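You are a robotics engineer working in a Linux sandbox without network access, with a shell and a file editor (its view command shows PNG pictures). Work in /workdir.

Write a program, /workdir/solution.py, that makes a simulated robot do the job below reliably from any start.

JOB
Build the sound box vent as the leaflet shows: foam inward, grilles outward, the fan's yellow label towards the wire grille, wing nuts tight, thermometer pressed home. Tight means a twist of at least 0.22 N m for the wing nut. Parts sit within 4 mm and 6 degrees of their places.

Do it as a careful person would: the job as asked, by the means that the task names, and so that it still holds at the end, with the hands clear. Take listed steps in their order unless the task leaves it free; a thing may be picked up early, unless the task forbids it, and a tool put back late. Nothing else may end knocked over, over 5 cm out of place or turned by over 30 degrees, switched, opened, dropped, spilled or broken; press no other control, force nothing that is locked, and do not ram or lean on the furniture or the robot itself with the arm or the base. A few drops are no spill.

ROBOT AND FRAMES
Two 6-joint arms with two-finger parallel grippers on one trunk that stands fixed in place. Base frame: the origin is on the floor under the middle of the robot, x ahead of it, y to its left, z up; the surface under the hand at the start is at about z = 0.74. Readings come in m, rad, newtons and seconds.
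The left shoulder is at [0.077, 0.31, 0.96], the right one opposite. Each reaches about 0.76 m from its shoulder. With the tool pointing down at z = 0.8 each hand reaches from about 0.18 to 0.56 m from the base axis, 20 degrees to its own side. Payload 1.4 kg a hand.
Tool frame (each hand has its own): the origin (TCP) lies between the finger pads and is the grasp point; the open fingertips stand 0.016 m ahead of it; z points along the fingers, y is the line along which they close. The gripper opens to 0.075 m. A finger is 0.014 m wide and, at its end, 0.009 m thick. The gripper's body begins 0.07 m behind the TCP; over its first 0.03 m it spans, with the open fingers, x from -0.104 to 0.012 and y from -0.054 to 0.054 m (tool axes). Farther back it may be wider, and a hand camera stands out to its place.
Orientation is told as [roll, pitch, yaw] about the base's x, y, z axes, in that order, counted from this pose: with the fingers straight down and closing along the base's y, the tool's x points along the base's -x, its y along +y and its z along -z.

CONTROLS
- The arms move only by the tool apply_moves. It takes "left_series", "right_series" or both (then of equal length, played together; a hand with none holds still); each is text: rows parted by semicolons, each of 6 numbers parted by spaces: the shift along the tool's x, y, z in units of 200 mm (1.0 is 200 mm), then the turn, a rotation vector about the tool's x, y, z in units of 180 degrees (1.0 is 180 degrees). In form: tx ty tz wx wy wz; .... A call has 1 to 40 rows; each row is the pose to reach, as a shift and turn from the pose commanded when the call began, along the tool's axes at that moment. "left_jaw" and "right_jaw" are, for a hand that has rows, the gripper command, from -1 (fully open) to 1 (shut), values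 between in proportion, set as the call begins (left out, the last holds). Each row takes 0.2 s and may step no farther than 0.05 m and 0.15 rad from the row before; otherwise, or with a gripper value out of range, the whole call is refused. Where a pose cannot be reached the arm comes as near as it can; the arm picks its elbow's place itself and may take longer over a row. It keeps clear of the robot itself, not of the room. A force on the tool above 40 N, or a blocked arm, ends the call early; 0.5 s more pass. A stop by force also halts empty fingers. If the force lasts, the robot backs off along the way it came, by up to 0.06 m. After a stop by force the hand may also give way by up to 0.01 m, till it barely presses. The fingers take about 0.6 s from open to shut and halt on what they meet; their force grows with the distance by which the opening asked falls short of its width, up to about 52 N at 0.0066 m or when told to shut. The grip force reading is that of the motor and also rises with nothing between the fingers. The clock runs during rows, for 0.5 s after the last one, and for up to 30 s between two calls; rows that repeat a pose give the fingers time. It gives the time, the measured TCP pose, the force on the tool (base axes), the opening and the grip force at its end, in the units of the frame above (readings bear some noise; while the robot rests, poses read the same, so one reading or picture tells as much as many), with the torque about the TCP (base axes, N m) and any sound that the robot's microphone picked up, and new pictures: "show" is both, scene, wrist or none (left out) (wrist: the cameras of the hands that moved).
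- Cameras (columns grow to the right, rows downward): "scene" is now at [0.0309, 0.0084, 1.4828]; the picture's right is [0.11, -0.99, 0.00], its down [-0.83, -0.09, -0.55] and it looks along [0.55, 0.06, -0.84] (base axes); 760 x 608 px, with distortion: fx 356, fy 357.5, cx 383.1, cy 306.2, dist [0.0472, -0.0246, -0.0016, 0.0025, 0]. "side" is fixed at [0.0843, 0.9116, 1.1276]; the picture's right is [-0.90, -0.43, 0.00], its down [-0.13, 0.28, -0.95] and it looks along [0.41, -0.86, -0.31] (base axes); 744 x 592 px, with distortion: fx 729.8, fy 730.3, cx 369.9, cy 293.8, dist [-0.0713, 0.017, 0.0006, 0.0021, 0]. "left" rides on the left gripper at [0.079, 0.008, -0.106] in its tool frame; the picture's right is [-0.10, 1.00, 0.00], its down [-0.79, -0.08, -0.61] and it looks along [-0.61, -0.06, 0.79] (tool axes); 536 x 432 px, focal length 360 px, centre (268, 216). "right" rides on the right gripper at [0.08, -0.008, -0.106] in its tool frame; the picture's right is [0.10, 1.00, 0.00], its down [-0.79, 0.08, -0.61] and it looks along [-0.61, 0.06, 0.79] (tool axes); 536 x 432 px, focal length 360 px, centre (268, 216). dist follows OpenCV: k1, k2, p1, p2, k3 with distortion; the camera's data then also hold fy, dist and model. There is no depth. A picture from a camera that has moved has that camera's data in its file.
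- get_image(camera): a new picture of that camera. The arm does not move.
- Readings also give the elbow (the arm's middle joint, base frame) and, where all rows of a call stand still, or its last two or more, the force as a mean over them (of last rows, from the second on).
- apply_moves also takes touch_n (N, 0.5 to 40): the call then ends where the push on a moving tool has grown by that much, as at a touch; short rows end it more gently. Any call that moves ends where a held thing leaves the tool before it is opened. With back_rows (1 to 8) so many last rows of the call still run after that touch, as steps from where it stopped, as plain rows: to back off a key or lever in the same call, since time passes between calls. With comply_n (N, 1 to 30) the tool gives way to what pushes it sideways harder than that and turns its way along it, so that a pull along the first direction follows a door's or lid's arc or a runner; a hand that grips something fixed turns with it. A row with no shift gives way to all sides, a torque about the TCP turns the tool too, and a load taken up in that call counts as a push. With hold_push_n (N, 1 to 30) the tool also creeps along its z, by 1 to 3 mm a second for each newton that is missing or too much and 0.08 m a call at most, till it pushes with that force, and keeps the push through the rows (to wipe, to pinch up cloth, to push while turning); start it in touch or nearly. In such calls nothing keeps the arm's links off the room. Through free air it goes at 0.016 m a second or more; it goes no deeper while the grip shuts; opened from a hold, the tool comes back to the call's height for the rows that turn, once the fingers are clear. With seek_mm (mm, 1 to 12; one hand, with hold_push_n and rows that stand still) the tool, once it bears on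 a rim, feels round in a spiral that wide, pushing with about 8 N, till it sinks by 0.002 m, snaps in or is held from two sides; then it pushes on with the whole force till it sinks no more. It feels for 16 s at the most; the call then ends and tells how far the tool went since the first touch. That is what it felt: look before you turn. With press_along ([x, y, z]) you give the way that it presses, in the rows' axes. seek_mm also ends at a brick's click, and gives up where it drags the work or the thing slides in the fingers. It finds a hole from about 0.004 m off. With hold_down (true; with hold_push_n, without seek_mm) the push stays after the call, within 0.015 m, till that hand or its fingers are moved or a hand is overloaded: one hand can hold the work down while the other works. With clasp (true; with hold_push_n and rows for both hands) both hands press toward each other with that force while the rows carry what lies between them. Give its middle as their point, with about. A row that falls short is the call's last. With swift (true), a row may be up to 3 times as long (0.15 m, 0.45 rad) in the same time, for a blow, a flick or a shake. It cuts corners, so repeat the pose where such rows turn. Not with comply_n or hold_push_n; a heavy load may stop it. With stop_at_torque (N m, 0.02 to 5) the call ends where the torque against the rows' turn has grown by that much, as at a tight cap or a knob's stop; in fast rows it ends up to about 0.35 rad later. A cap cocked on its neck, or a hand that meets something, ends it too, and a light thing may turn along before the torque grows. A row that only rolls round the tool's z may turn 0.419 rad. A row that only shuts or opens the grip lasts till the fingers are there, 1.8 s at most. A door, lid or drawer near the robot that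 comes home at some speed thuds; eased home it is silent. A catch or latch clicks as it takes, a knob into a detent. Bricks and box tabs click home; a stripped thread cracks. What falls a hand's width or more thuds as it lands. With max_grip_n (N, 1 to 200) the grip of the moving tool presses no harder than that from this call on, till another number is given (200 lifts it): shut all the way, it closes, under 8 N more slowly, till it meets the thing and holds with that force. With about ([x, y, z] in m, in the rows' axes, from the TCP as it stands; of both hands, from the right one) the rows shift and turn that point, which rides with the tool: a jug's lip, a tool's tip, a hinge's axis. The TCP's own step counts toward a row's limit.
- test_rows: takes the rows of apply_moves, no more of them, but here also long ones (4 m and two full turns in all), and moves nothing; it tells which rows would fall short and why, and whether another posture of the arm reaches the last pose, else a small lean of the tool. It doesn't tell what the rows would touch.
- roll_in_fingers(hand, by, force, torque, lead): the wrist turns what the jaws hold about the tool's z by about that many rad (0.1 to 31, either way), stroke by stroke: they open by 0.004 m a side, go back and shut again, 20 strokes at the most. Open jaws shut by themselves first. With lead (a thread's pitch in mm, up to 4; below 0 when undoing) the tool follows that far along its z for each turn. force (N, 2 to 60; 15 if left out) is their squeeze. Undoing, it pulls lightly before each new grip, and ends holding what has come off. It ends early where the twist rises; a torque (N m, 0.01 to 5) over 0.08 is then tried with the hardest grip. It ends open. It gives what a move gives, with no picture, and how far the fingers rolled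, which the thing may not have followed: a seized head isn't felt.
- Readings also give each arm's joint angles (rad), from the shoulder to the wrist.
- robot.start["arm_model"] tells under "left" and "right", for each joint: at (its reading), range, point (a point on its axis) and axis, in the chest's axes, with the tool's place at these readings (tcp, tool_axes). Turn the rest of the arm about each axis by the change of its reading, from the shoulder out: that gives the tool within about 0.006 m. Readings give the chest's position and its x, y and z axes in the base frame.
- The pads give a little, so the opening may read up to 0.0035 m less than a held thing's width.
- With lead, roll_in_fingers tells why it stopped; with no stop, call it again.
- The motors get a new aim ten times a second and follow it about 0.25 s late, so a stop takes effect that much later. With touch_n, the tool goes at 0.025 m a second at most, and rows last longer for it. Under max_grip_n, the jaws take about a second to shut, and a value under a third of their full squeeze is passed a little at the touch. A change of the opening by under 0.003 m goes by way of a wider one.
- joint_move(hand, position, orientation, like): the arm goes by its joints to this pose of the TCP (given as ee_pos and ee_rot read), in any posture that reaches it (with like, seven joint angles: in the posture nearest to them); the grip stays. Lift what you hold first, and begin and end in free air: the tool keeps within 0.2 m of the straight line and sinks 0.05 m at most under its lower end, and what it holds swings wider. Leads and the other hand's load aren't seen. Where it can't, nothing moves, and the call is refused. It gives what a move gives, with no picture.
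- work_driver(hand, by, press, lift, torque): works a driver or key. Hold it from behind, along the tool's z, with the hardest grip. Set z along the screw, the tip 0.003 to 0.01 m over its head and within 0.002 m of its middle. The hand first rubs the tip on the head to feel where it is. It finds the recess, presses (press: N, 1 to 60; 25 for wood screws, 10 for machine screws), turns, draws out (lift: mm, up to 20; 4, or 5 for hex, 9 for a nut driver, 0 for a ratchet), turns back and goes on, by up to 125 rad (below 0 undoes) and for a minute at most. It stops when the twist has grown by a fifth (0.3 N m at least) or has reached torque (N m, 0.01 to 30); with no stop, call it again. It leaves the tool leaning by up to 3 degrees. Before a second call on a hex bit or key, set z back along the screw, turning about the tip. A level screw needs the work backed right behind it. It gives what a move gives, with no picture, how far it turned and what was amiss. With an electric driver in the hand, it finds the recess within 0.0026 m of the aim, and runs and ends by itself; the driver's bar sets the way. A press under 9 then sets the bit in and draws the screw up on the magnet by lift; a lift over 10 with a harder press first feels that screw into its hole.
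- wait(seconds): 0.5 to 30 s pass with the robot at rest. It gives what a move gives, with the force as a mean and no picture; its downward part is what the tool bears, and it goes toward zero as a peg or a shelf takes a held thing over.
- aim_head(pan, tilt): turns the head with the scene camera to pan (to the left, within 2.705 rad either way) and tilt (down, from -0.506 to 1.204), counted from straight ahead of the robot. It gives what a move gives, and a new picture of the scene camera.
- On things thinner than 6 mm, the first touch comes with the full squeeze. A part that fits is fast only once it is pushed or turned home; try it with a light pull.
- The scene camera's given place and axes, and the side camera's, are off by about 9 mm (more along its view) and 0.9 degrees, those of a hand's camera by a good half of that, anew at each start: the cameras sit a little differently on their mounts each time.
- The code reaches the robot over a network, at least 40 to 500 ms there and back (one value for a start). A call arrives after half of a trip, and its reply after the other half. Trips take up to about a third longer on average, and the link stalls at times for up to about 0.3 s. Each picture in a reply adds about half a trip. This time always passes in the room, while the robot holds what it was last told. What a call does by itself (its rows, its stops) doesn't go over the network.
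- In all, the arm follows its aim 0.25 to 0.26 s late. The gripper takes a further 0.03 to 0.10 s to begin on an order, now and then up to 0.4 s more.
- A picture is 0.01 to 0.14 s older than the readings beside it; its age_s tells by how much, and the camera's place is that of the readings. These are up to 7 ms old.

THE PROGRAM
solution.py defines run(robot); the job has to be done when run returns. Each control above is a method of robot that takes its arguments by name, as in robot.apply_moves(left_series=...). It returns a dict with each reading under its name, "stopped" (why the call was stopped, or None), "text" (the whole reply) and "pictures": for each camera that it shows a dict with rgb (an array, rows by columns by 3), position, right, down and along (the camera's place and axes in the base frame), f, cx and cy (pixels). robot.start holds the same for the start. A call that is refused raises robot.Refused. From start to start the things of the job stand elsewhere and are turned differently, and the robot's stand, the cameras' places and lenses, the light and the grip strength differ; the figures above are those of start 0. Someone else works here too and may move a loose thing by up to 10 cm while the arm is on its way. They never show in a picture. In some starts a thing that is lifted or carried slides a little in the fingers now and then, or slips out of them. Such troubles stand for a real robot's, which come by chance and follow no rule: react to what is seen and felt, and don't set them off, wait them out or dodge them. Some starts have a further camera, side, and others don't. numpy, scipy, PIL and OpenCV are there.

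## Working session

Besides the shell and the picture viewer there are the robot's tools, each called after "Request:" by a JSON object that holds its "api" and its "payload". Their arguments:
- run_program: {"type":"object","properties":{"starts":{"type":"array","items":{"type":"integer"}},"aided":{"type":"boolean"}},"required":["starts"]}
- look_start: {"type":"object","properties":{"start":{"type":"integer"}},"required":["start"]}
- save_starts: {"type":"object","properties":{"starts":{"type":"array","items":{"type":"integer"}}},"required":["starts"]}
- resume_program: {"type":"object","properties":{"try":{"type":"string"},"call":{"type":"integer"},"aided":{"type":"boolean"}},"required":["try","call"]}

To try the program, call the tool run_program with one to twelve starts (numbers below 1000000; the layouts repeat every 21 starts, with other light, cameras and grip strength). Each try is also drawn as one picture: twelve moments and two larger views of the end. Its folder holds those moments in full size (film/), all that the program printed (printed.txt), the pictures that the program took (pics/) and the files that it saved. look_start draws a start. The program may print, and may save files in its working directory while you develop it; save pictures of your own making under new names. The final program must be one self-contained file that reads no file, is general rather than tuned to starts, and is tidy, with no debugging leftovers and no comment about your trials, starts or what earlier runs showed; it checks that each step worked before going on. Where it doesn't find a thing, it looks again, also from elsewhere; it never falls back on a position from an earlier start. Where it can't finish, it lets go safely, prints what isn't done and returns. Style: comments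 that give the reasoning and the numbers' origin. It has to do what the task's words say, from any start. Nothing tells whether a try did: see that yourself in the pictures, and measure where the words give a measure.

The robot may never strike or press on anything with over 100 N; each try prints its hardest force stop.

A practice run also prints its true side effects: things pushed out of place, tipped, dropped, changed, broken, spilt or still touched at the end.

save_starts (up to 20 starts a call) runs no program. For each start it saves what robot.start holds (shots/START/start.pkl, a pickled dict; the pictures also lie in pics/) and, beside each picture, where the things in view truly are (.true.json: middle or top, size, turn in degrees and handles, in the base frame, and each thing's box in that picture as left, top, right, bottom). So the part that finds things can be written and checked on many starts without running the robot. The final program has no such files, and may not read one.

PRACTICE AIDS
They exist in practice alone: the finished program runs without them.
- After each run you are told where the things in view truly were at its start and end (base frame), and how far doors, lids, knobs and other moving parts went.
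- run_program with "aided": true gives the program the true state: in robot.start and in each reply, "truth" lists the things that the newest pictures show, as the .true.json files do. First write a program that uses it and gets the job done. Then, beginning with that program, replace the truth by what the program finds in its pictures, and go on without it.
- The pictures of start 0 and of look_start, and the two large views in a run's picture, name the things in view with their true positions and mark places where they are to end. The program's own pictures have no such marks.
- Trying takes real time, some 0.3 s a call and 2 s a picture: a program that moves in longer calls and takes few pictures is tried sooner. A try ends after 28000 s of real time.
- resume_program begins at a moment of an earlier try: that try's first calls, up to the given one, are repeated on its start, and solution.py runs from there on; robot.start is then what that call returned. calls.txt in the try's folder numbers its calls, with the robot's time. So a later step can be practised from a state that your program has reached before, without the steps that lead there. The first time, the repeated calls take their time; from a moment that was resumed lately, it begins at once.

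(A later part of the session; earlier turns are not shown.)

```bash
cd /workdir; cat dev/k6.py
```

```text
# ---------------------------------------------------------------------------------------------
# Looking, picking and putting.

# The middle of what a hand's camera sees below its fingertips, as a direction in the tool's axes.
GAZE = np.array([-0.41, 0, 0.91])
# How a thing may sit in the fingers, in the tool's axes: the pads fix all but a slide and a turn on them.
SLIDE = np.array([1 * MM, 0.15 * MM, 1 * MM, 0.3 * DEG, 1.5 * DEG, 0.3 * DEG])
# Half the length of the part of a panel that goes into its slot.
HALF_TAB = dict(baffle=0.018, filter=0.018, louvre=0.018, grille=0.018, fan=0.04, wall=0.06)
TRIES = 7


def park_pose(hand):
    return tool_pose([0.25, 0.48 * SIDE[hand], 1.02], -0.1, 0.5 * SIDE[hand])


class Hands:
    def __init__(self, robot):
        self.rig = Rig(robot)
        self.room, self.world, self.arms = Room(self.rig), self.rig.world, self.rig.arms
        self.troubles = 0

    def other(self, arm):
        return next(a for a in self.arms.values() if a is not arm)

    def holder(self):
        return next((arm for arm in self.arms.values() if arm.held), None)

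    def drive(self, arm, goal):
        if arm.adrift:
            # Finding the command again may lower the hand by 20 mm, so that is done higher up.
            arm.lift(0.04 * (arm.pose[2, 3] < 0.95), learn=False)
            arm.resync()
        arm.follow(arm.route(goal, self.room.obstacles([arm.held], self.other(arm))), jaw=arm.jaw)
        arm.free_lag = arm.lag.copy()

    def park(self, arm):
        goal = ik(arm.name, park_pose(arm.name))[0]
        if np.abs(arm.q - goal).max() > 0.1:
            self.drive(arm, goal)

    def travel(self, arm, T):
        self.park(self.other(arm))
        goal, room = arm.solve(T)
        if room < -0.03:
            raise Trouble("out of reach")
        self.drive(arm, goal)

    def view(self, arm, point, distance, along=-Z, variety=0.0):
        """Bring an empty hand's camera about that far from a point, looking as nearly as it can along a direction."""
        other, random, count = self.other(arm), self.world.random, 2000
        if not other.held:
            self.park(other)
        far = distance * np.where(np.arange(count) % 3, random.uniform(0.7, 1.3, count), random.uniform(1.3, 2.2, count))
        R = tool_pose(np.zeros(3), random.uniform(-45, 25, count) * DEG, random.uniform(-180, 180, count) * DEG)[:, :3, :3]
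        eye = point - R @ GAZE * far[:, None]
        q, room = arm.solve(pose(eye - R @ arm.camera.read[:3, 3], R))
        cost = 2 * np.abs(far / distance - 1) - 2 * R @ GAZE @ unit(along) + 0.3 * np.linalg.norm((q - arm.q) * LEVER, axis=1)
        cost += 0.1 * np.abs(q[:, 5]) + variety * random.normal(size=count)
        ok = np.flatnonzero(room > 0.05)
        ok = ok[np.argsort(cost[ok])][:400]
        own = arm.links + arm.fingers + [arm.hand, arm.camera]
        for k in ok[clearance(arm.boxes(q[ok], OPENING), self.room.obstacles(arm=other)) > 0.03]:
            if self.world.cast(eye[k], (point - eye[k])[None], own)[0][0] > 1 - 0.05 / far[k]:
                arm.jaw = OPENING
                return self.drive(arm, q[k])
        raise Trouble("no view")

    def glance(self, arm, without=None):
        """Take a picture with a hand's camera, and correct the belief by its fingers and the things at rest."""
        picture = self.rig.picture(arm.name)
        fingers = fit(self.world, picture, arm.fingers, 0.1, tries=12)
        T = arm.pose  # DEV
        things, saved = self.room.at_rest([without, arm.held, self.other(arm).held]), self.world.save()
        picture.share = fit(self.world, picture, things, 0.33, tries=150)
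        if picture.share < 0.5:
            # The hand may be farther off than reckoned; a wider search counts only if it finds clearly more.
            first, least = self.world.save(), max(picture.share + 0.04, 0.38)
            self.world.restore(saved)
            arm.hand.loosen(2 * PLAY)
            share = fit(self.world, picture, things, least, tries=200)
            say("   loosened after", picture.share, share)
            if share > least:
                picture.share = share
            else:
                self.world.restore(first)
        say("   glance", arm.name, fingers, picture.share, gap(T, arm.pose)[:3] * 1e3, gap(T, arm.pose)[3:] / DEG)
        snap(self, picture)  # DEV
        return picture

    def confirm(self, picture, thing, node, sigmas, level=False):
        """Match one thing anew, allowing its node each of these changes in turn; a wider one has to find more. True if it is there."""
        saved, results, mirrors = self.world.save(), [], CHROME in thing.shape.material
        before = thing.pose  # DEV
        for stage, sigma in enumerate(sigmas):
            node.loosen(sigma, level)
            share = fit(self.world, picture, [thing], tries=32 * (1 + 3 * stage))
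            suited = likeness(picture, thing.shape, thing.pose[None], backdrop(self.world, picture, thing, thing.pose[None]))[2][0]
            say("   confirm", thing.name, stage, share, suited, gap(before, thing.pose)[:3] * 1e3, gap(before, thing.pose)[3:] / DEG)
            snap(self, picture, thing)  # DEV
            if share > 0.55 and suited > 0.75 and stage < 2:
                return True
            if share > 0.3 and suited > 0.65 - 0.25 * (mirrors or share > 0.55):
                results.append((share + suited - 0.06 * stage ** 2, self.world.save()))
            self.world.restore(saved)
        if results:
            self.world.restore(max(results, key=lambda result: result[0])[1])
        return bool(results)

    def sight(self, arm, thing):
        """Check that a thing is where it is believed to be."""
        picture = self.glance(arm, thing if thing.name not in ("floor", "lid") else None)
        sigma = spread(1, 0.3, 0.5, 1) if thing.parent else spread(3, 0.3, 0.3, 3)
        if not self.confirm(picture, thing, thing, [sigma, 4 * sigma], True):
            raise Trouble(f"the {thing.name} is not where it was")

    def sight_held(self, arm, eye):
        """Measure, with the camera of the hand `eye`, how the held thing sits in the fingers."""
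        picture, thing = self.glance(eye), arm.held
        if thing.name == "thermometer" and not arm.measured:
            # The pads do not square a disc: it may sit some 20 degrees off any way.
            sigma, T = spread(2, 2, 9, 9), thing.pose
            guesses = T @ pose(thing.shape.centre + 0.015 * Z) @ nudge(self.world.random.normal(size=(3000, 6)) * sigma * [1, 1, 1, 1.3, 1.3, 0])
            merit = hunt(self.world, picture, thing, guesses @ pose(-thing.shape.centre - 0.015 * Z), sigma / 2, 6)
            say("   in hand", merit, *self.world.note, gap(T, thing.pose)[:3] * 1e3, gap(T, thing.pose)[3:] / DEG)
            arm.grasp.put(arm.hand, np.eye(4), spread(1.5, 1.5, 3, 3))
            thing.hang(arm.grasp, np.zeros(6))
            arm.measured = True
        sigma = SLIDE + (thing.name == "nut") * spread(0, 0, 0, 3)
        # A panel that slips may stay in the fingers, some 15 mm and 20 degrees from where it was.
        slipped = [sigma * [9, 2, 9, 2, 9, 2]] * (thing.name in SEATS)
        if not self.confirm(picture, thing, arm.grasp, [sigma, 4 * sigma, *slipped]):
            raise Trouble(f"the {thing.name} does not show in the fingers")
        return picture

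    def roomiest(self, arm, thing, width, tool):
        """The opening that leaves the fingers most room, towards the thing and towards its neighbours."""
        if thing.name == "floor":
            return width + 0.009  # One finger goes into a slot.
        openings = np.minimum(width + np.array([0.01, 0.014, 0.019, 0.025]), OPENING)
        around = self.room.obstacles([thing])
        room = np.min([clearance(arm.boxes(arm.solve(up(np.full(4, h)) @ tool)[0], openings), around) for h in (0.008, 0.02)], 0)
        return openings[np.argmax(np.minimum(room + 0.004, (openings - width) / 2) - 0.01 * openings)]

    def take(self, arm, thing, grip, force=200):
        """Come down on a thing and close the fingers on it."""
        def aim(height):
            """Should the thing prove farther off than planned, the fingers rather take a little less of it than stretch the arm."""
            tools = skewed(thing, thing.pose @ grip.pose, grip.skew) @ up(-np.linspace(0, 0.006, 7))
            elbow = np.minimum(arm.solve(tools)[0][:, 2], STRETCHED)
            return up(height) @ tools[(elbow + 1e-4 * np.arange(7) * (elbow < STRETCHED)).argmax() * (thing.name not in ("buffer", "nut"))]

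        height = rise(thing, thing.pose, aim(0))[0]
        arm.jaw = self.roomiest(arm, thing, opening_for(grip.width, grip.skew) - 0.014, aim(0))
        self.travel(arm, aim(height))
        before = thing.pose
        self.sight(arm, thing)
        if np.linalg.norm(gap(before, thing.pose)[:3]) > 0.006:
            arm.glide(aim(height))
            self.sight(arm, thing)
        arm.home_in(aim(height - 0.008), 0.002, tries=2)
        arm.glide(aim(0.002))
        # The shoulder's friction varies by about a degree, which tells the more the farther the hand is out.
        if np.linalg.norm(gap(arm.pose, aim(0))[:3]) > max(0.011, 0.023 * np.linalg.norm(arm.pose[:3, 3] - arm_root(arm.name))):
            raise Trouble(f"the hand is held up on its way to the {thing.name}")
        arm.home_in(aim(0), 0.0015, tries=2)
        if thing.name in ("buffer", "nut"):
            arm.home_in(aim(0), 0.0025, tries=3)
            # The pads have 6 mm of a nut's hub in height, and as much to either side.
            if np.linalg.norm(gap(arm.pose, aim(0))[:3]) > (0.0035 if thing.name == "nut" else 0.006):
                raise Trouble(f"the hand does not come to rest on the {thing.name}")
        if grip.skew:
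            thing.put(None, skewed(thing, thing.pose @ grip.pose, grip.skew) @ inv(grip.pose), np.zeros(6))
        self.close(arm, thing, grip, force)

    def close(self, arm, thing, grip, force=200):
        d = gap(grip.pose, inv(thing.pose) @ arm.pose)
        arm.set_jaw(0, max_grip_n=force)
        say("   width", arm.width, grip.width, "grip off", d[:3] * 1e3, d[3:] / DEG)
        # A disc on a panel's face, 3 mm thick, may or may not be between the pads; a handle stays aslant till it is lifted.
        if not -0.0055 < arm.width - grip.width < 0.003 + 0.02 * abs(grip.skew):
            raise Trouble(f"the fingers did not get the {thing.name}")
        # The pads square the thing up and centre it; its slide and turn on them stay as they were, as does the way a nut's wings point.
        self.touched(thing.parent)
        arm.grasp.put(arm.hand, np.eye(4), SLIDE + abs(grip.skew) * np.array([0.005, 0.002, 0.005, 0.15, 0.15, 0.15]))
        thing.put(arm.grasp, inv(grip.pose @ nudge(d * [1, 0, 1, 0, 1, thing.name == "nut"])), np.zeros(6))
        arm.held, arm.held_width, arm.measured = thing, min(arm.width, grip.width), False

    def touched(self, thing):
        """The board under a thing that was handled may have shifted a little."""
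        if thing and thing.line[-1].name in BOARDS:
            thing.line[-1].loosen(spread(1, 0, 0, 0.3), True)

    def pick(self, arm, thing, grip):
        board = thing.parent
        self.take(arm, thing, grip)
        start = arm.pose
        arm.lift(hover(thing.shape, thing.pose, self.room.obstacles([thing])))
        if board and thing.name in SEATS:
            if (risen := arm.pose[2, 3] - start[2, 3]) < 0.015:
                arm.lift(0.022 - risen)
            say("   lifted", (arm.pose[2, 3] - start[2, 3]) * 1e3, arm.force)
            # A tab that is cocked in its slot takes the board up with it. Free, a wall reads up to 4.5 N, the others 3 N.
            if -arm.force[2] > 4.6 + 1.5 * (thing.name == "wall") + 0.5 * self.troubles:
                arm.glide(start, step=0.005, touching=True)
                self.let_go(arm, board, SEATED)
                board.loosen(spread(4, 0, 0, 2), True)
                raise Trouble(f"the {thing.name} jams in its slot")

    def let_go(self, arm, parent, sigma):
        thing = arm.held
        arm.relax()
        arm.set_jaw(self.roomiest(arm, thing, arm.width, arm.pose))
        thing.hang(parent, sigma)
        self.touched(parent)
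        arm.held = None
        arm.lift(rise(thing, thing.pose, arm.pose)[0])

    def lower(self, arm, seat, eye=None):
        """Carry the held thing over a seat and bring it home there; `eye` is the hand that watches."""
        thing, half = arm.held, HALF_TAB.get(arm.held.name, 0) * bool(seat.depth)
        # A tab goes in by one corner, the other 4.5 mm higher: then only its thickness has to meet the slot.
        side, cock, grip = 1, 0.00225 / (half or np.inf), inv(thing.pose) @ arm.pose
        if half:
            # It is the corner nearer to the fingers, and after trouble the other one, unless the joints' ends say otherwise.
            room = arm.solve(up(np.array([[0], [0.1]])) @ seat.pose @ pose(R=turn(1, np.array([cock, -cock]))) @ grip)[1].min(0)
            side = (1, -1)[np.argmax(np.minimum(room, 0.05) + (0.1 * grip[0, 3] + 1e-4) * (-1) ** self.troubles * np.array([1, -1]))]
        foot = thing.shape.corners[:, 2].min() * Z + side * half * X

        def tool(height, x=-0.003 * bool(half), y=0.0, lean=1):
            """The tool's pose for the foot at that height. Beside neighbours the top also leans 3 degrees away from them."""
            R = turn(1, side * lean * cock) @ turn(0, -np.sign(seat.aside) * lean * 3 * DEG)
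            return up(height) @ seat.pose @ pose(foot + [side * x, y, 0], R) @ pose(-foot) @ inv(thing.pose) @ arm.pose

        def miss(T):
            """How far the thing's foot is from where it would be with the tool at T."""
            return carry(thing.pose, foot) - carry(T @ inv(arm.pose) @ thing.pose, foot)

        def above():
            return (carry(thing.pose, foot) - carry(seat.pose, foot))[2]

        def press(*poses):
            arm.glide(*poses, step=0.003, touching=True)
            say("   down", above() * 1e3, gap(seat.pose, thing.pose)[:3] * 1e3, gap(seat.pose, thing.pose)[3:] / DEG, arm.force)

        def look(hand):
            # On a level spot, a thing that does not show well can still be put down by feel.
            with contextlib.suppress(*[Trouble] * (self.troubles > 2 and not seat.depth)):
                if self.sight_held(arm, hand).share < 0.3 and seat.depth and hand is (eye or arm):
                    raise Trouble("the place does not show")

        height = hover(thing.shape, seat.pose, self.room.obstacles([thing]))
        way = [(h, seat.aside) for h in np.arange(height, seat.depth + 0.02, -0.03)]
        between_studs = thing.name == "wall" and seat.aside
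        if between_studs:
            way = [(height, 0.001), (0.105, 0.001), (0.035, seat.aside)]
        self.travel(arm, tool(height, y=way[0][1] if way else 0, lean=0))
        look(arm)
        if eye:
            arm.glide(tool(height))
            self.view(eye, carry(seat.pose, foot) + [0, 0.13 * SIDE[eye.name] * (thing.name == "lid"), seat.depth], 0.27, [0, -SIDE[eye.name], -0.8])
< truncated lines 264-421 >
...board."""
        picture = self.overview()
        for board in (self.room.things[kind][0] for kind in BOARDS):
            if not board.parent:
                saved, before = self.world.save(), board.pose
                merit = self.room.find(picture, board, middle(board))
                if merit < 0.8 or np.linalg.norm(middle(board) - carry(before, board.shape.centre)) < 0.015:
                    self.world.restore(saved)

    def recover(self):
        """After trouble: open a hand that has lost its load, and lift both hands clear."""
        for arm in self.arms.values():
            # What was taken for friction since the last long move may have been an obstacle.
            arm.lag = arm.free_lag.copy()
            if arm.held and arm.width < arm.held_width - 0.004:
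                x, y = middle(arm.held)[:2]
                arm.held.put(None, flat_pose(x, y, self.room.ground(np.array([[x, y]]), arm.held)[0], yaw_of(arm.held.pose)), np.zeros(6))
                arm.held = None
            if not arm.held and arm.jaw == 0:
                arm.set_jaw(opening_for(max(arm.width, 0.02)))
            if arm.pose[2, 3] < 0.93:
                arm.lift(0.04, learn=False)

    def give_up(self):
        """Put down whatever is held, on a free spot if there is a way, and draw both hands back."""
        with contextlib.suppress(Trouble):
            self.recover()
            arm = self.holder()
            leg = arm and Planner(self.room, arm.held, arm).leg(self.rests(arm.held))
            if leg:
                self.put(arm, leg[2])
        for arm in self.arms.values():
            with contextlib.suppress(Trouble):
                if arm.held:
                    # Straight down until the hand stays behind, so that the thing does not fall.
                    for T in up(-np.arange(0.01, 0.3, 0.01)) @ arm.pose:
                        arm.glide(T, touching=True)
                        if arm.pose[2, 3] > T[2, 3] + 0.006:
                            break
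                    self.let_go(arm, None, np.zeros(6))
            with contextlib.suppress(Trouble):
                self.park(arm)

    def bring(self, thing, goals, finish=None):
        """Bring a thing to one of the goals, whatever regrips, searches and new tries that takes."""
        def rests():
            """A place that has been tried before is liked less."""
            seats = self.rests(thing)
            for seat in seats:
                seat.cost += 2 * sum(np.linalg.norm(seat.pose[:3, 3] - place) < 0.05 for place in used)
            return seats

        holder, used, gripped, self.troubles = self.holder(), [], 0, 0
        for _ in range(2 * TRIES):
            try:
                if not holder and not thing.sure:
                    self.locate(thing, goals)
                    for seat in goals:
                        if thing.parent is seat.parent and np.allclose(thing.T, seat.T):
                            return seat
                planner = Planner(self.room, thing, holder, variety=min(self.troubles, 3))
                # After three troubles with one grip, another grip is the best hope.
                leg = holder and self.troubles - gripped >= 3 and planner.leg([seat for seat in rests() if not seat.depth])
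                leg = leg or planner.leg(goals, dearest=7) or (planner if holder or thing.parent else planner.widen()).leg(goals, rests())
                if leg:
                    arm, grip, seat = leg
                    if not holder:
                        gripped = self.troubles
                        self.pick(arm, thing, grip)
                    if seat in goals:
                        (finish or self.put)(arm, seat)
                        return seat
                    used.append(seat.pose[:3, 3])
                    self.put(arm, seat)
                    holder = None
                    continue
                if not any(np.isfinite(planner.costs(arm, seat, False)).any() for arm in planner.arms for seat in goals):
                    raise Trouble(f"the place of the {thing.name} is out of reach")
                meeting = planner.meeting(goals)
                if not meeting and (holder or thing.parent):
                    raise Trouble("no way to bring the " + thing.name)
                if not meeting:
                    if thing.name in ("fan", "wall") and abs(thing.pose[2, 1]) > 0.9:
                        raise Trouble(f"the {thing.name} lies flat, and is too wide for the fingers so")
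                    self.rake(thing)
                    continue
                giver, grip, taker, other_grip, air = meeting
                if not holder:
                    self.pick(giver, thing, grip)
                self.hand_over(giver, taker, other_grip, air)
                holder = taker
            except Trouble as trouble:
                say("  TROUBLE", trouble, self.rig.robot.n)
                self.troubles += 1
                if self.troubles >= TRIES:
                    raise
                with contextlib.suppress(Trouble):
                    self.recover()
                    if self.troubles % 2 == 0 or "place" in str(trouble):
                        self.review()
                holder, thing.sure = self.holder(), False
        raise Trouble(f"the {thing.name} could not be put in its place")

    def rests(self, thing):
        """Places where a thing can be put down to be gripped anew: slots, where a panel stands safest, and level free spots."""
        room, kind, around = self.room, thing.name, self.room.obstacles([thing])
        if kind == "lid":
            # Only the rack, which is empty by now, has room for it.
            rack = room.things["rack"][0]
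            seats = [Seat(rack, place(x, y, yaw)) for x in (-40, 0) for y in (50, 86) for yaw in range(0, 360, 10)]
            spares = clearance(boxes([(np.array([up(0.02) @ seat.pose for seat in seats]), thing.shape)]), around)
            return [seat for seat, spare in zip(seats, spares) if spare > 0.012]
        # The walls' slots run close by the baffles, so a panel comes down outside of them.
        seats = [Seat(board, T, TAB * MM - T[2, 3], 0.007 * np.sign(T[1, 3] * T[1, 1]) * (board.name == "floor" and abs(T[1, 3]) > 0.05))
                 for board, T in (room.slots(kind) if kind in SEATS else [])]
        spares = clearance(boxes([(np.array([up(0.018) @ seat.pose for seat in seats]).reshape(-1, 4, 4), thing.shape)]), around)
        seats = [seat for seat, spare in zip(seats, spares) if spare > 0.004]
        spots = patch(np.array([0.42, 0]), 0.7, 0.025)
        far = np.min([np.linalg.norm(spots - arm_root(hand)[:2], axis=1) for hand in SIDE], 0)
        spots, far = (v[(far < 0.56) & room.on_table(spots, 0.06)] for v in (spots, far))
        levels = room.ground(spots, thing)
        floor, rack = (room.things[board][0] for board in ("floor", "rack"))
        on_floor, on_rack = (board.shape.distance(carry(inv(board.pose), np.insert(spots, 2, board.pose[2, 3], axis=1))) < 0.01 for board in (floor, rack))
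        # The closed box, which both hands reach, will do for the small parts that do not roll.
        on_floor &= kind not in ("buffer", "nut")
        ways = attitudes(kind, 0)
        ways = ways[:2] if kind == "thermometer" else ways if kind in SEATS and thing.pose[2, 2] < 0.5 else ways[:1]
        for way in ways:
            poses = sweep([way], spots, np.arange(0, 360, 360 if kind == "buffer" else 20) * DEG).reshape(len(spots), -1, 4, 4)
            poses[..., 2, 3] += levels[:, None]
            # All that it stands on should be level for 25 mm around; at a pinch, 35 mm around its middle will do.
            # Nothing may stand within 25 mm of it.
            corners = carry(way, thing.shape.corners)
            wide = np.linalg.norm(corners[corners[:, 2] < 0.005, :2], axis=1).max() + 0.025
            ample, level = (np.all([np.abs(room.ground(spots + reach * heading(a)[:2], thing) - levels) < 0.002 for a in range(0, 360, 45)], 0)
                            for reach in (wide, min(wide, 0.035)))
            free = clearance(boxes([(up(0.025) @ poses.reshape(-1, 4, 4), thing.shape)]), around).reshape(len(spots), -1) > 0.024
            # On the rack only a wall, standing across the slots, is sure not to sink into one.
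            bridges = (kind == "wall") & (np.abs(poses[..., :3, 0] @ rack.pose[:3, 1]) > 0.25)
            free &= (level & ~on_floor)[:, None] & (bridges | ~on_rack[:, None])
            # Spots 8 cm apart are enough to choose from: the roomy ones, at an easy reach.
            rank = 1 + 2 * ample + free.mean(1) + 10 * clearance(boxes([(up(0.07) @ poses[:, 0], thing.shape)]), around, 0.07) - 4 * np.abs(far - 0.36)
            rank *= free.any(1)
            while rank.max() > 0:
                k = rank.argmax()
                seats += [Seat(room.table, inv(room.table.pose) @ T, cost=1.5 if ample[k] else 4) for T in poses[k, free[k]]]
                rank[np.linalg.norm(spots - spots[k], axis=1) < 0.08] = 0
        return seats

    def drag(self, thing, xs, ys, yaws, price, force=200):
        """Slide a board to the cheapest of these places that is free. False if there is no way."""
        start, around = thing.pose, self.room.obstacles([thing])
        around = around[0][1:], around[1][1:]
        spare = min(0.008, clearance(boxes([(start[None], thing.shape)]), around)[0] - 0.001)
        x, y, yaw = (v.ravel() for v in np.meshgrid(xs, ys, yaws))
        places = flat_pose(x, y, start[2, 3], yaw_of(start) + wrap(yaw - yaw_of(start), math.pi))
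        free = np.all([clearance(boxes([(start @ nudge(part * gap(start, places)), thing.shape)]), around) > spare for part in np.linspace(0, 1, 7)], 0)
        # With its middle 45 mm from the table's edge (33 mm from the drawn-in rim), no push on a slot or stud tips it.
        places = places[free & self.room.on_table(places[:, :3, 3], 0.033)]
        costs = price(places)
        goals = [Seat(self.room.table, inv(self.room.table.pose) @ places[k], cost=costs[k]) for k in np.argsort(costs)[:60]]
        say("  plan drag", start[:2, 3] * 1e3, spare, len(goals), [np.append(goal.pose[:2, 3] * 1e3, yaw_of(goal.pose) / DEG) for goal in goals[:1]])
        leg = goals and Planner(self.room, thing, dragging=True).leg(goals)
        if not leg:
            return False
        arm, grip, goal = leg
        self.take(arm, thing, grip, force)
        # If it slips from the fingers, it lies where it had got to, and that is looked at either way.
        with contextlib.suppress(Trouble):
            for _ in range(2):
                arm.glide(goal.pose @ inv(thing.pose) @ arm.pose, learn=False)
        self.let_go(arm, None, np.zeros(6))
        thing.put(None, flat_pose(*thing.pose[:2, 3], start[2, 3], yaw_of(thing.pose)), spread(3, 0.3, 0.05, 2))
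        self.view(arm, thing.pose[:3, 3], 0.3)
        self.sight(arm, thing)
        thing.sure = True
        tell(self, thing)  # DEV
        if not sits(thing, goal.pose, spread(15, 15, 5, 6)):
            raise Trouble(f"the {thing.name} did not follow the hand")
        return True

    def stroke(self, arm, thing, path, opening):
        """Come down beside or on a thing and move the fingers along a path, given in the thing's axes as it lies now."""
        height, arm.jaw = rise(thing, thing.pose, thing.pose @ path[0])[0], opening
        self.travel(arm, up(height) @ thing.pose @ path[0])
        self.sight(arm, thing)
        arm.home_in(up(height - 0.008) @ thing.pose @ path[0], 0.002, tries=2)
        arm.glide(thing.pose @ path[0], step=0.005, learn=False)
        arm.glide(*thing.pose @ path[1:], step=0.008, learn=False)
        say("   stroked", gap(thing.pose @ path[-1], arm.pose)[:3] * 1e3, arm.force)
        arm.relax()
        arm.lift(height, learn=False)
        thing.put(None, pose(arm.pose[:3, 3] * [1, 1, 0] - (thing.pose @ path[0])[:3, 3] * [1, 1, 0]) @ thing.pose, np.zeros(6))
        thing.sure = False

    def rake(self, thing):
        """Pull a thing that cannot be gripped where it is to a roomier place within easy reach, with the shut fingers laid over its edge."""
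        random, count, options = self.world.random, 6000, []
        around, centre = self.room.obstacles([thing]), middle(thing)
        corners = carry(thing.pose, thing.shape.corners[8:16] if thing.name == "lid" else thing.shape.corners)
        bearing, lean, over, length = random.uniform([-math.pi, 0, 0.008, 0.025], [math.pi, 70 * DEG, 0.025, 0.1], (count, 4)).T
        R = turn(2, bearing) @ turn(1, -lean) @ DOWN
        away, beneath = turn(2, bearing)[..., 0], R[..., 0]
        # The fingers' underside, some 5 mm from their middle, lies on the corner that stands out most against it.
        edge = corners[(corners @ (1e-3 * Z - beneath).T).argmax(0)]
        edge = centre * [1, 1, 0] + away * ((edge - centre) * away).sum(1)[:, None] + edge * Z
        tools = pose(edge - 0.005 * beneath + (over[:, None] - 0.0156) * R[..., 2],
                     R @ turn(0, random.uniform(-0.5, 0.5, count)) @ turn(2, random.uniform(-math.pi, math.pi, count)))
        pulls = pose(-np.linspace(0, 1, 5)[:, None, None] * away * length[:, None])
        way = np.array([clearance(boxes([(up(0.004) @ pull @ thing.pose, thing.shape)]), around) for pull in pulls])
        ends = carry(pulls[-1], centre)
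        free = (way.min(0) > np.minimum(way[0], 0.002) - 0.001) & self.room.on_table(ends, 0.05)
        roomy = clearance(boxes([(up(0.02) @ pulls[-1] @ thing.pose, thing.shape)]), (around[0][1:], around[1][1:]))
        for arm in self.arms.values():
            q, room = arm.solve(np.array([up(rise(thing, thing.pose, tools)) @ tools, *pulls[::2] @ tools]))
            awkward = np.abs(np.linalg.norm((ends - arm_root(arm.name))[:, :2], axis=1) - 0.38)
            # Fingers that reach deep and stand steep are least likely to slip over the edge.
            cost = np.where(free, strain(room.min(0)) + 30 * awkward - 40 * roomy - 100 * over * np.cos(lean) + lean, np.inf)
            ok = np.argsort(cost)[:min(800, np.isfinite(cost).sum())]
            if len(ok):
                spare = np.min([clearance(arm.boxes(joints[ok], 0.0), around, 0.02) for joints in q], 0)
                clear = (spare > 0) & (clearance(arm.boxes(q[1, ok], 0.0), boxes([(thing.pose, thing.shape)])) > -0.005)
                options += [(cost[k] + 0.002 / (s + 0.001), arm, k) for k, s in zip(ok[clear], spare[clear])]
        if not options:
            raise Trouble(f"the {thing.name} cannot be reached")
        cost, arm, k = min(options, key=lambda option: option[0])
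        say("  plan rake", thing.name, arm.name, len(options), cost, centre * 1e3, pulls[-1, k, :2, 3] * 1e3, tools[k, :3, 2], over[k] * 1e3)
        self.stroke(arm, thing, inv(thing.pose) @ up(np.array([-0.002, -0.004])) @ pulls[[0, -1], k] @ tools[k], 0.002)
```

```bash
cd /workdir; sed -n 260,425p dev/k6.py
```

```text
        look(arm)
        if eye:
            arm.glide(tool(height))
            self.view(eye, carry(seat.pose, foot) + [0, 0.13 * SIDE[eye.name] * (thing.name == "lid"), seat.depth], 0.27, [0, -SIDE[eye.name], -0.8])
            look(eye)
        for h, aside in way:
            if between_studs and h < 0.1:
                # The other panels stand 1.6 mm inside a wall and the studs 8 mm outside: once it is past
                # the studs' tops, it slides down along them, which also squares it.
                arm.glide(tool(0.105, y=-0.012, lean=0), learn=False)
                # At 95 mm its tab would be on a baffle, which any further push would tip out of its slot.
                arm.glide(tool(0.082, y=-0.012, lean=0), learn=False)
                if above() > 0.092:
                    arm.relax()
                    raise Trouble("the wall is held up on the baffles")
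                arm.glide(tool(0.065, y=-0.012, lean=0), learn=False)
                h, aside = (h, aside) if above() < 0.074 else (0.065, -0.012)
            arm.home_in(tool(h, y=aside, lean=0), 0.002, carry(inv(arm.pose) @ thing.pose, foot), 1)
            if above() > h + 0.008:
                raise Trouble(f"the {thing.name} is held up on its way down")
            arm.home_in(tool(h, y=aside, lean=0), 0.003, carry(inv(arm.pose) @ thing.pose, foot), 1)
        if not seat.depth:
            arm.home_in(tool(0.007), 0.002, carry(inv(arm.pose) @ thing.pose, foot), 2)
            # Down till the thing stays behind, which shows that it stands.
            for height in (-0.004, -0.008, -0.012, -0.016):
                press(tool(height))
                if above() > height + 0.003:
                    break
            return
        for attempt in range(4 if half else 7):
            # What the cameras tell is off by up to a millimetre, so later tries are strewn about it.
            x, y = self.world.random.normal(size=2) * (0.0007 + 0.0005 * bool(self.troubles)) * (attempt > 1) - [0.003 * bool(half), 0]
            arm.glide(tool(seat.depth + 0.008, x, y))
            if attempt % 2 or not attempt and height > seat.depth + 0.02:
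                look(eye or arm)
            # The joints keep their aim best once they all run downwards, so the aim is checked just above the rim.
            for again in range(3):
                if again:
                    arm.glide(tool(seat.depth + 0.008, x, y))
                arm.glide(T := tool(seat.depth + 0.003, x, y))
                say("   aim", miss(T) * 1e3, gap(T, arm.pose)[3:] / DEG)
                if np.linalg.norm(miss(T)[:2]) + 0.16 * abs(gap(T, arm.pose)[5]) * (thing.name == "lid") < 0.0009 + 0.0008 * bool(half):
                    break
            low = seat.depth - 0.0055 - 0.001 * attempt * bool(half)
            press(tool(low, x, y))
            if half:
                # The wrist gives about 2 mm for each newton, so against friction a sweep of 9 mm moves the corner
                # by some 3 mm. It drops in, slides to the slot's end, and the rest of the tab follows.
                if above() > seat.depth - 0.0045:
                    press(*[tool(low, y=sweep) for sweep in (0.009, -0.009, 0)])
                # A joint that turns back may lift the hand by 5 mm, so the aim first goes well below where the corner is.
                low = min(low, above()) - 0.007 - 0.001 * attempt
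                press(tool(low), tool(low, 0.013), tool(min(low, -0.003), 0.011, lean=0))
                press(tool(-0.004, 0, lean=0))
            else:
                if above() > seat.depth - 0.003 - 0.001 * arm.laden:
                    # It bears on the rim, and is trailed round in a widening spiral.
                    press(*[tool(low, *(0.002 + a / 110000) * heading(a)[:2]) for a in range(0, 541, 60)], tool(low, x, y))
                # Down by steps of 14 mm (10 N at the most) while it follows: a lid may be on at one end only, and tilt.
                limit = seat.depth - 0.003
                while 0.001 < above() < limit:
                    limit = above() - 0.007
                    press(up(-min(above() + 0.004, 0.014)) @ arm.pose)
            self.touched(seat.parent)
            if above() < 0.0038 + 0.0015 * bool(half):
                return
            arm.relax()
            arm.lift(seat.depth + 0.006 - above(), learn=False)
        raise Trouble(f"the {thing.name} does not go home")

    def put(self, arm, seat):
        """Put the held thing in its seat, let go, and see that it is there."""
        thing = arm.held
        self.lower(arm, seat, self.other(arm) if thing.name in ("lid", "thermometer") and seat.depth else None)
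        self.let_go(arm, seat.parent, SEATED)
        if seat.depth:
            thing.put(seat.parent, seat.T, spread(1, 2, 1, 1))
        else:
            thing.put(None, pose([*thing.pose[:2, 3], seat.pose[2, 3]], seat.pose[:3, :3]), np.zeros(6))
            thing.loosen(spread(2, 0.3, 0.3, 4), True)
        self.sight(arm, thing)
        say("   lies", gap(seat.pose, thing.pose)[:3] * 1e3, gap(seat.pose, thing.pose)[3:] / DEG)
        tell(self, thing)  # DEV
        if seat.depth:
            if not sits(thing, seat.pose, spread(4, 3.5 + 20 * (thing.name == "thermometer"), 6, 6)):
                raise Trouble(f"the {thing.name} does not sit right")
            thing.put(seat.parent, seat.T, SEATED)
        thing.sure = True

    def hand_over(self, giver, taker, grip, air):
        thing = giver.held
        self.travel(giver, air @ inv(thing.pose) @ giver.pose)
        self.sight_held(giver, giver)
        taker.jaw = opening_for(grip.width)
        self.drive(taker, taker.solve(thing.pose @ grip.pose @ up(-0.06))[0])
        for back in (0.03, 0.015):
            picture = self.glance(taker)
            share = fit(self.world, picture, giver.fingers + [thing], 0.3, tries=150)
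            say("   met", share)
            snap(self, picture, thing)  # DEV
            if share < 0.3:
                raise Trouble("the hands do not find each other")
            taker.home_in(thing.pose @ grip.pose @ up(-back), 0.002, tries=2)
        taker.home_in(thing.pose @ grip.pose, 0.0012, tries=3)
        self.close(taker, thing, grip)
        giver.held = None
        giver.set_jaw(opening_for(giver.width))
        giver.glide(giver.pose @ up(-0.05))

    def overview(self):
        for arm in self.arms.values():
            self.park(arm)
        return self.rig.picture("scene")

    def examine(self, thing, point, seats, attempt):
        """Look for a thing near a point from close by. A fair match has to show again in a second view."""
        earlier = thing.pose if thing.parent else None
        for look in range(3):
            arm = self.arms["left" if point[1] > 0 else "right"]
            # A standing panel is seen aslant, so that its face shows.
            face = thing.pose[:3, 1] * (thing.name in SEATS and abs(thing.pose[2, 1]) < 0.3)
            along = face * np.sign(face @ (point - arm_root(arm.name))) - Z
            self.view(arm, point, min(0.19 + thing.shape.radius, 0.32) + 0.05 * (attempt > 0 and not look), along, 0.15 * bool(attempt + look))
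            picture, saved = self.glance(arm, thing), self.world.save()
            merit = self.room.find(picture, thing, point, seats, effort=attempt)
            snap(self, picture, thing)  # DEV
            # Paper and worn paint have the dial's colours, but show under a third of its edges.
            edges = thing.share if merit and thing.name == "thermometer" else 1
            if merit < 0.4 or edges < 0.33:
                self.world.restore(saved)
                return False
            point = middle(thing)
            plain = picture.inside(picture.project(point), 30) and self.room.read_marks(picture, thing)
            if plain and (merit > 1.5 and edges > 0.45 or earlier is not None and sits(thing, earlier, spread(8, 6, 15, 15))):
                tell(self, thing)  # DEV
                return True
            earlier = thing.pose
        return False

    def locate(self, thing, seats=()):
        """Find a thing anew: where it was last; else where the head thinks it sees it; else all over the table."""
        last, tried = middle(thing), []
        last[2] = max(last[2], TABLE_Z)
        spots = sorted((spot for spot in patch(last, 1.2, 0.2) if self.room.on_table(spot, -0.05) and spot[0] < 0.85 and abs(spot[1]) < 0.7),
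                       key=lambda spot: np.linalg.norm(spot - last[:2]))
        points = [last, None, last, None, None] + [np.append(spot, TABLE_Z + 0.03) for spot in spots[1:]]
        for attempt, point in enumerate(points):
            if point is None:
                if self.room.find(self.overview(), thing, None, seats, tried) < 0.3:
                    continue
                point = middle(thing)
            with contextlib.suppress(Trouble):
                if self.examine(thing, point, seats, attempt):
                    thing.sure = True
                    return
            tried.append(point)
            thing.put(None, NOWHERE, np.zeros(6))
        thing.put(None, NOWHERE @ pose(last), np.zeros(6))
        raise Trouble(f"the {thing.name} cannot be found")

    def review(self):
        """See with the head whether someone has moved a board."""
        picture = self.overview()
        for board in (self.room.things[kind][0] for kind in BOARDS):
            if not board.parent:
                saved, before = self.world.save(), board.pose
```

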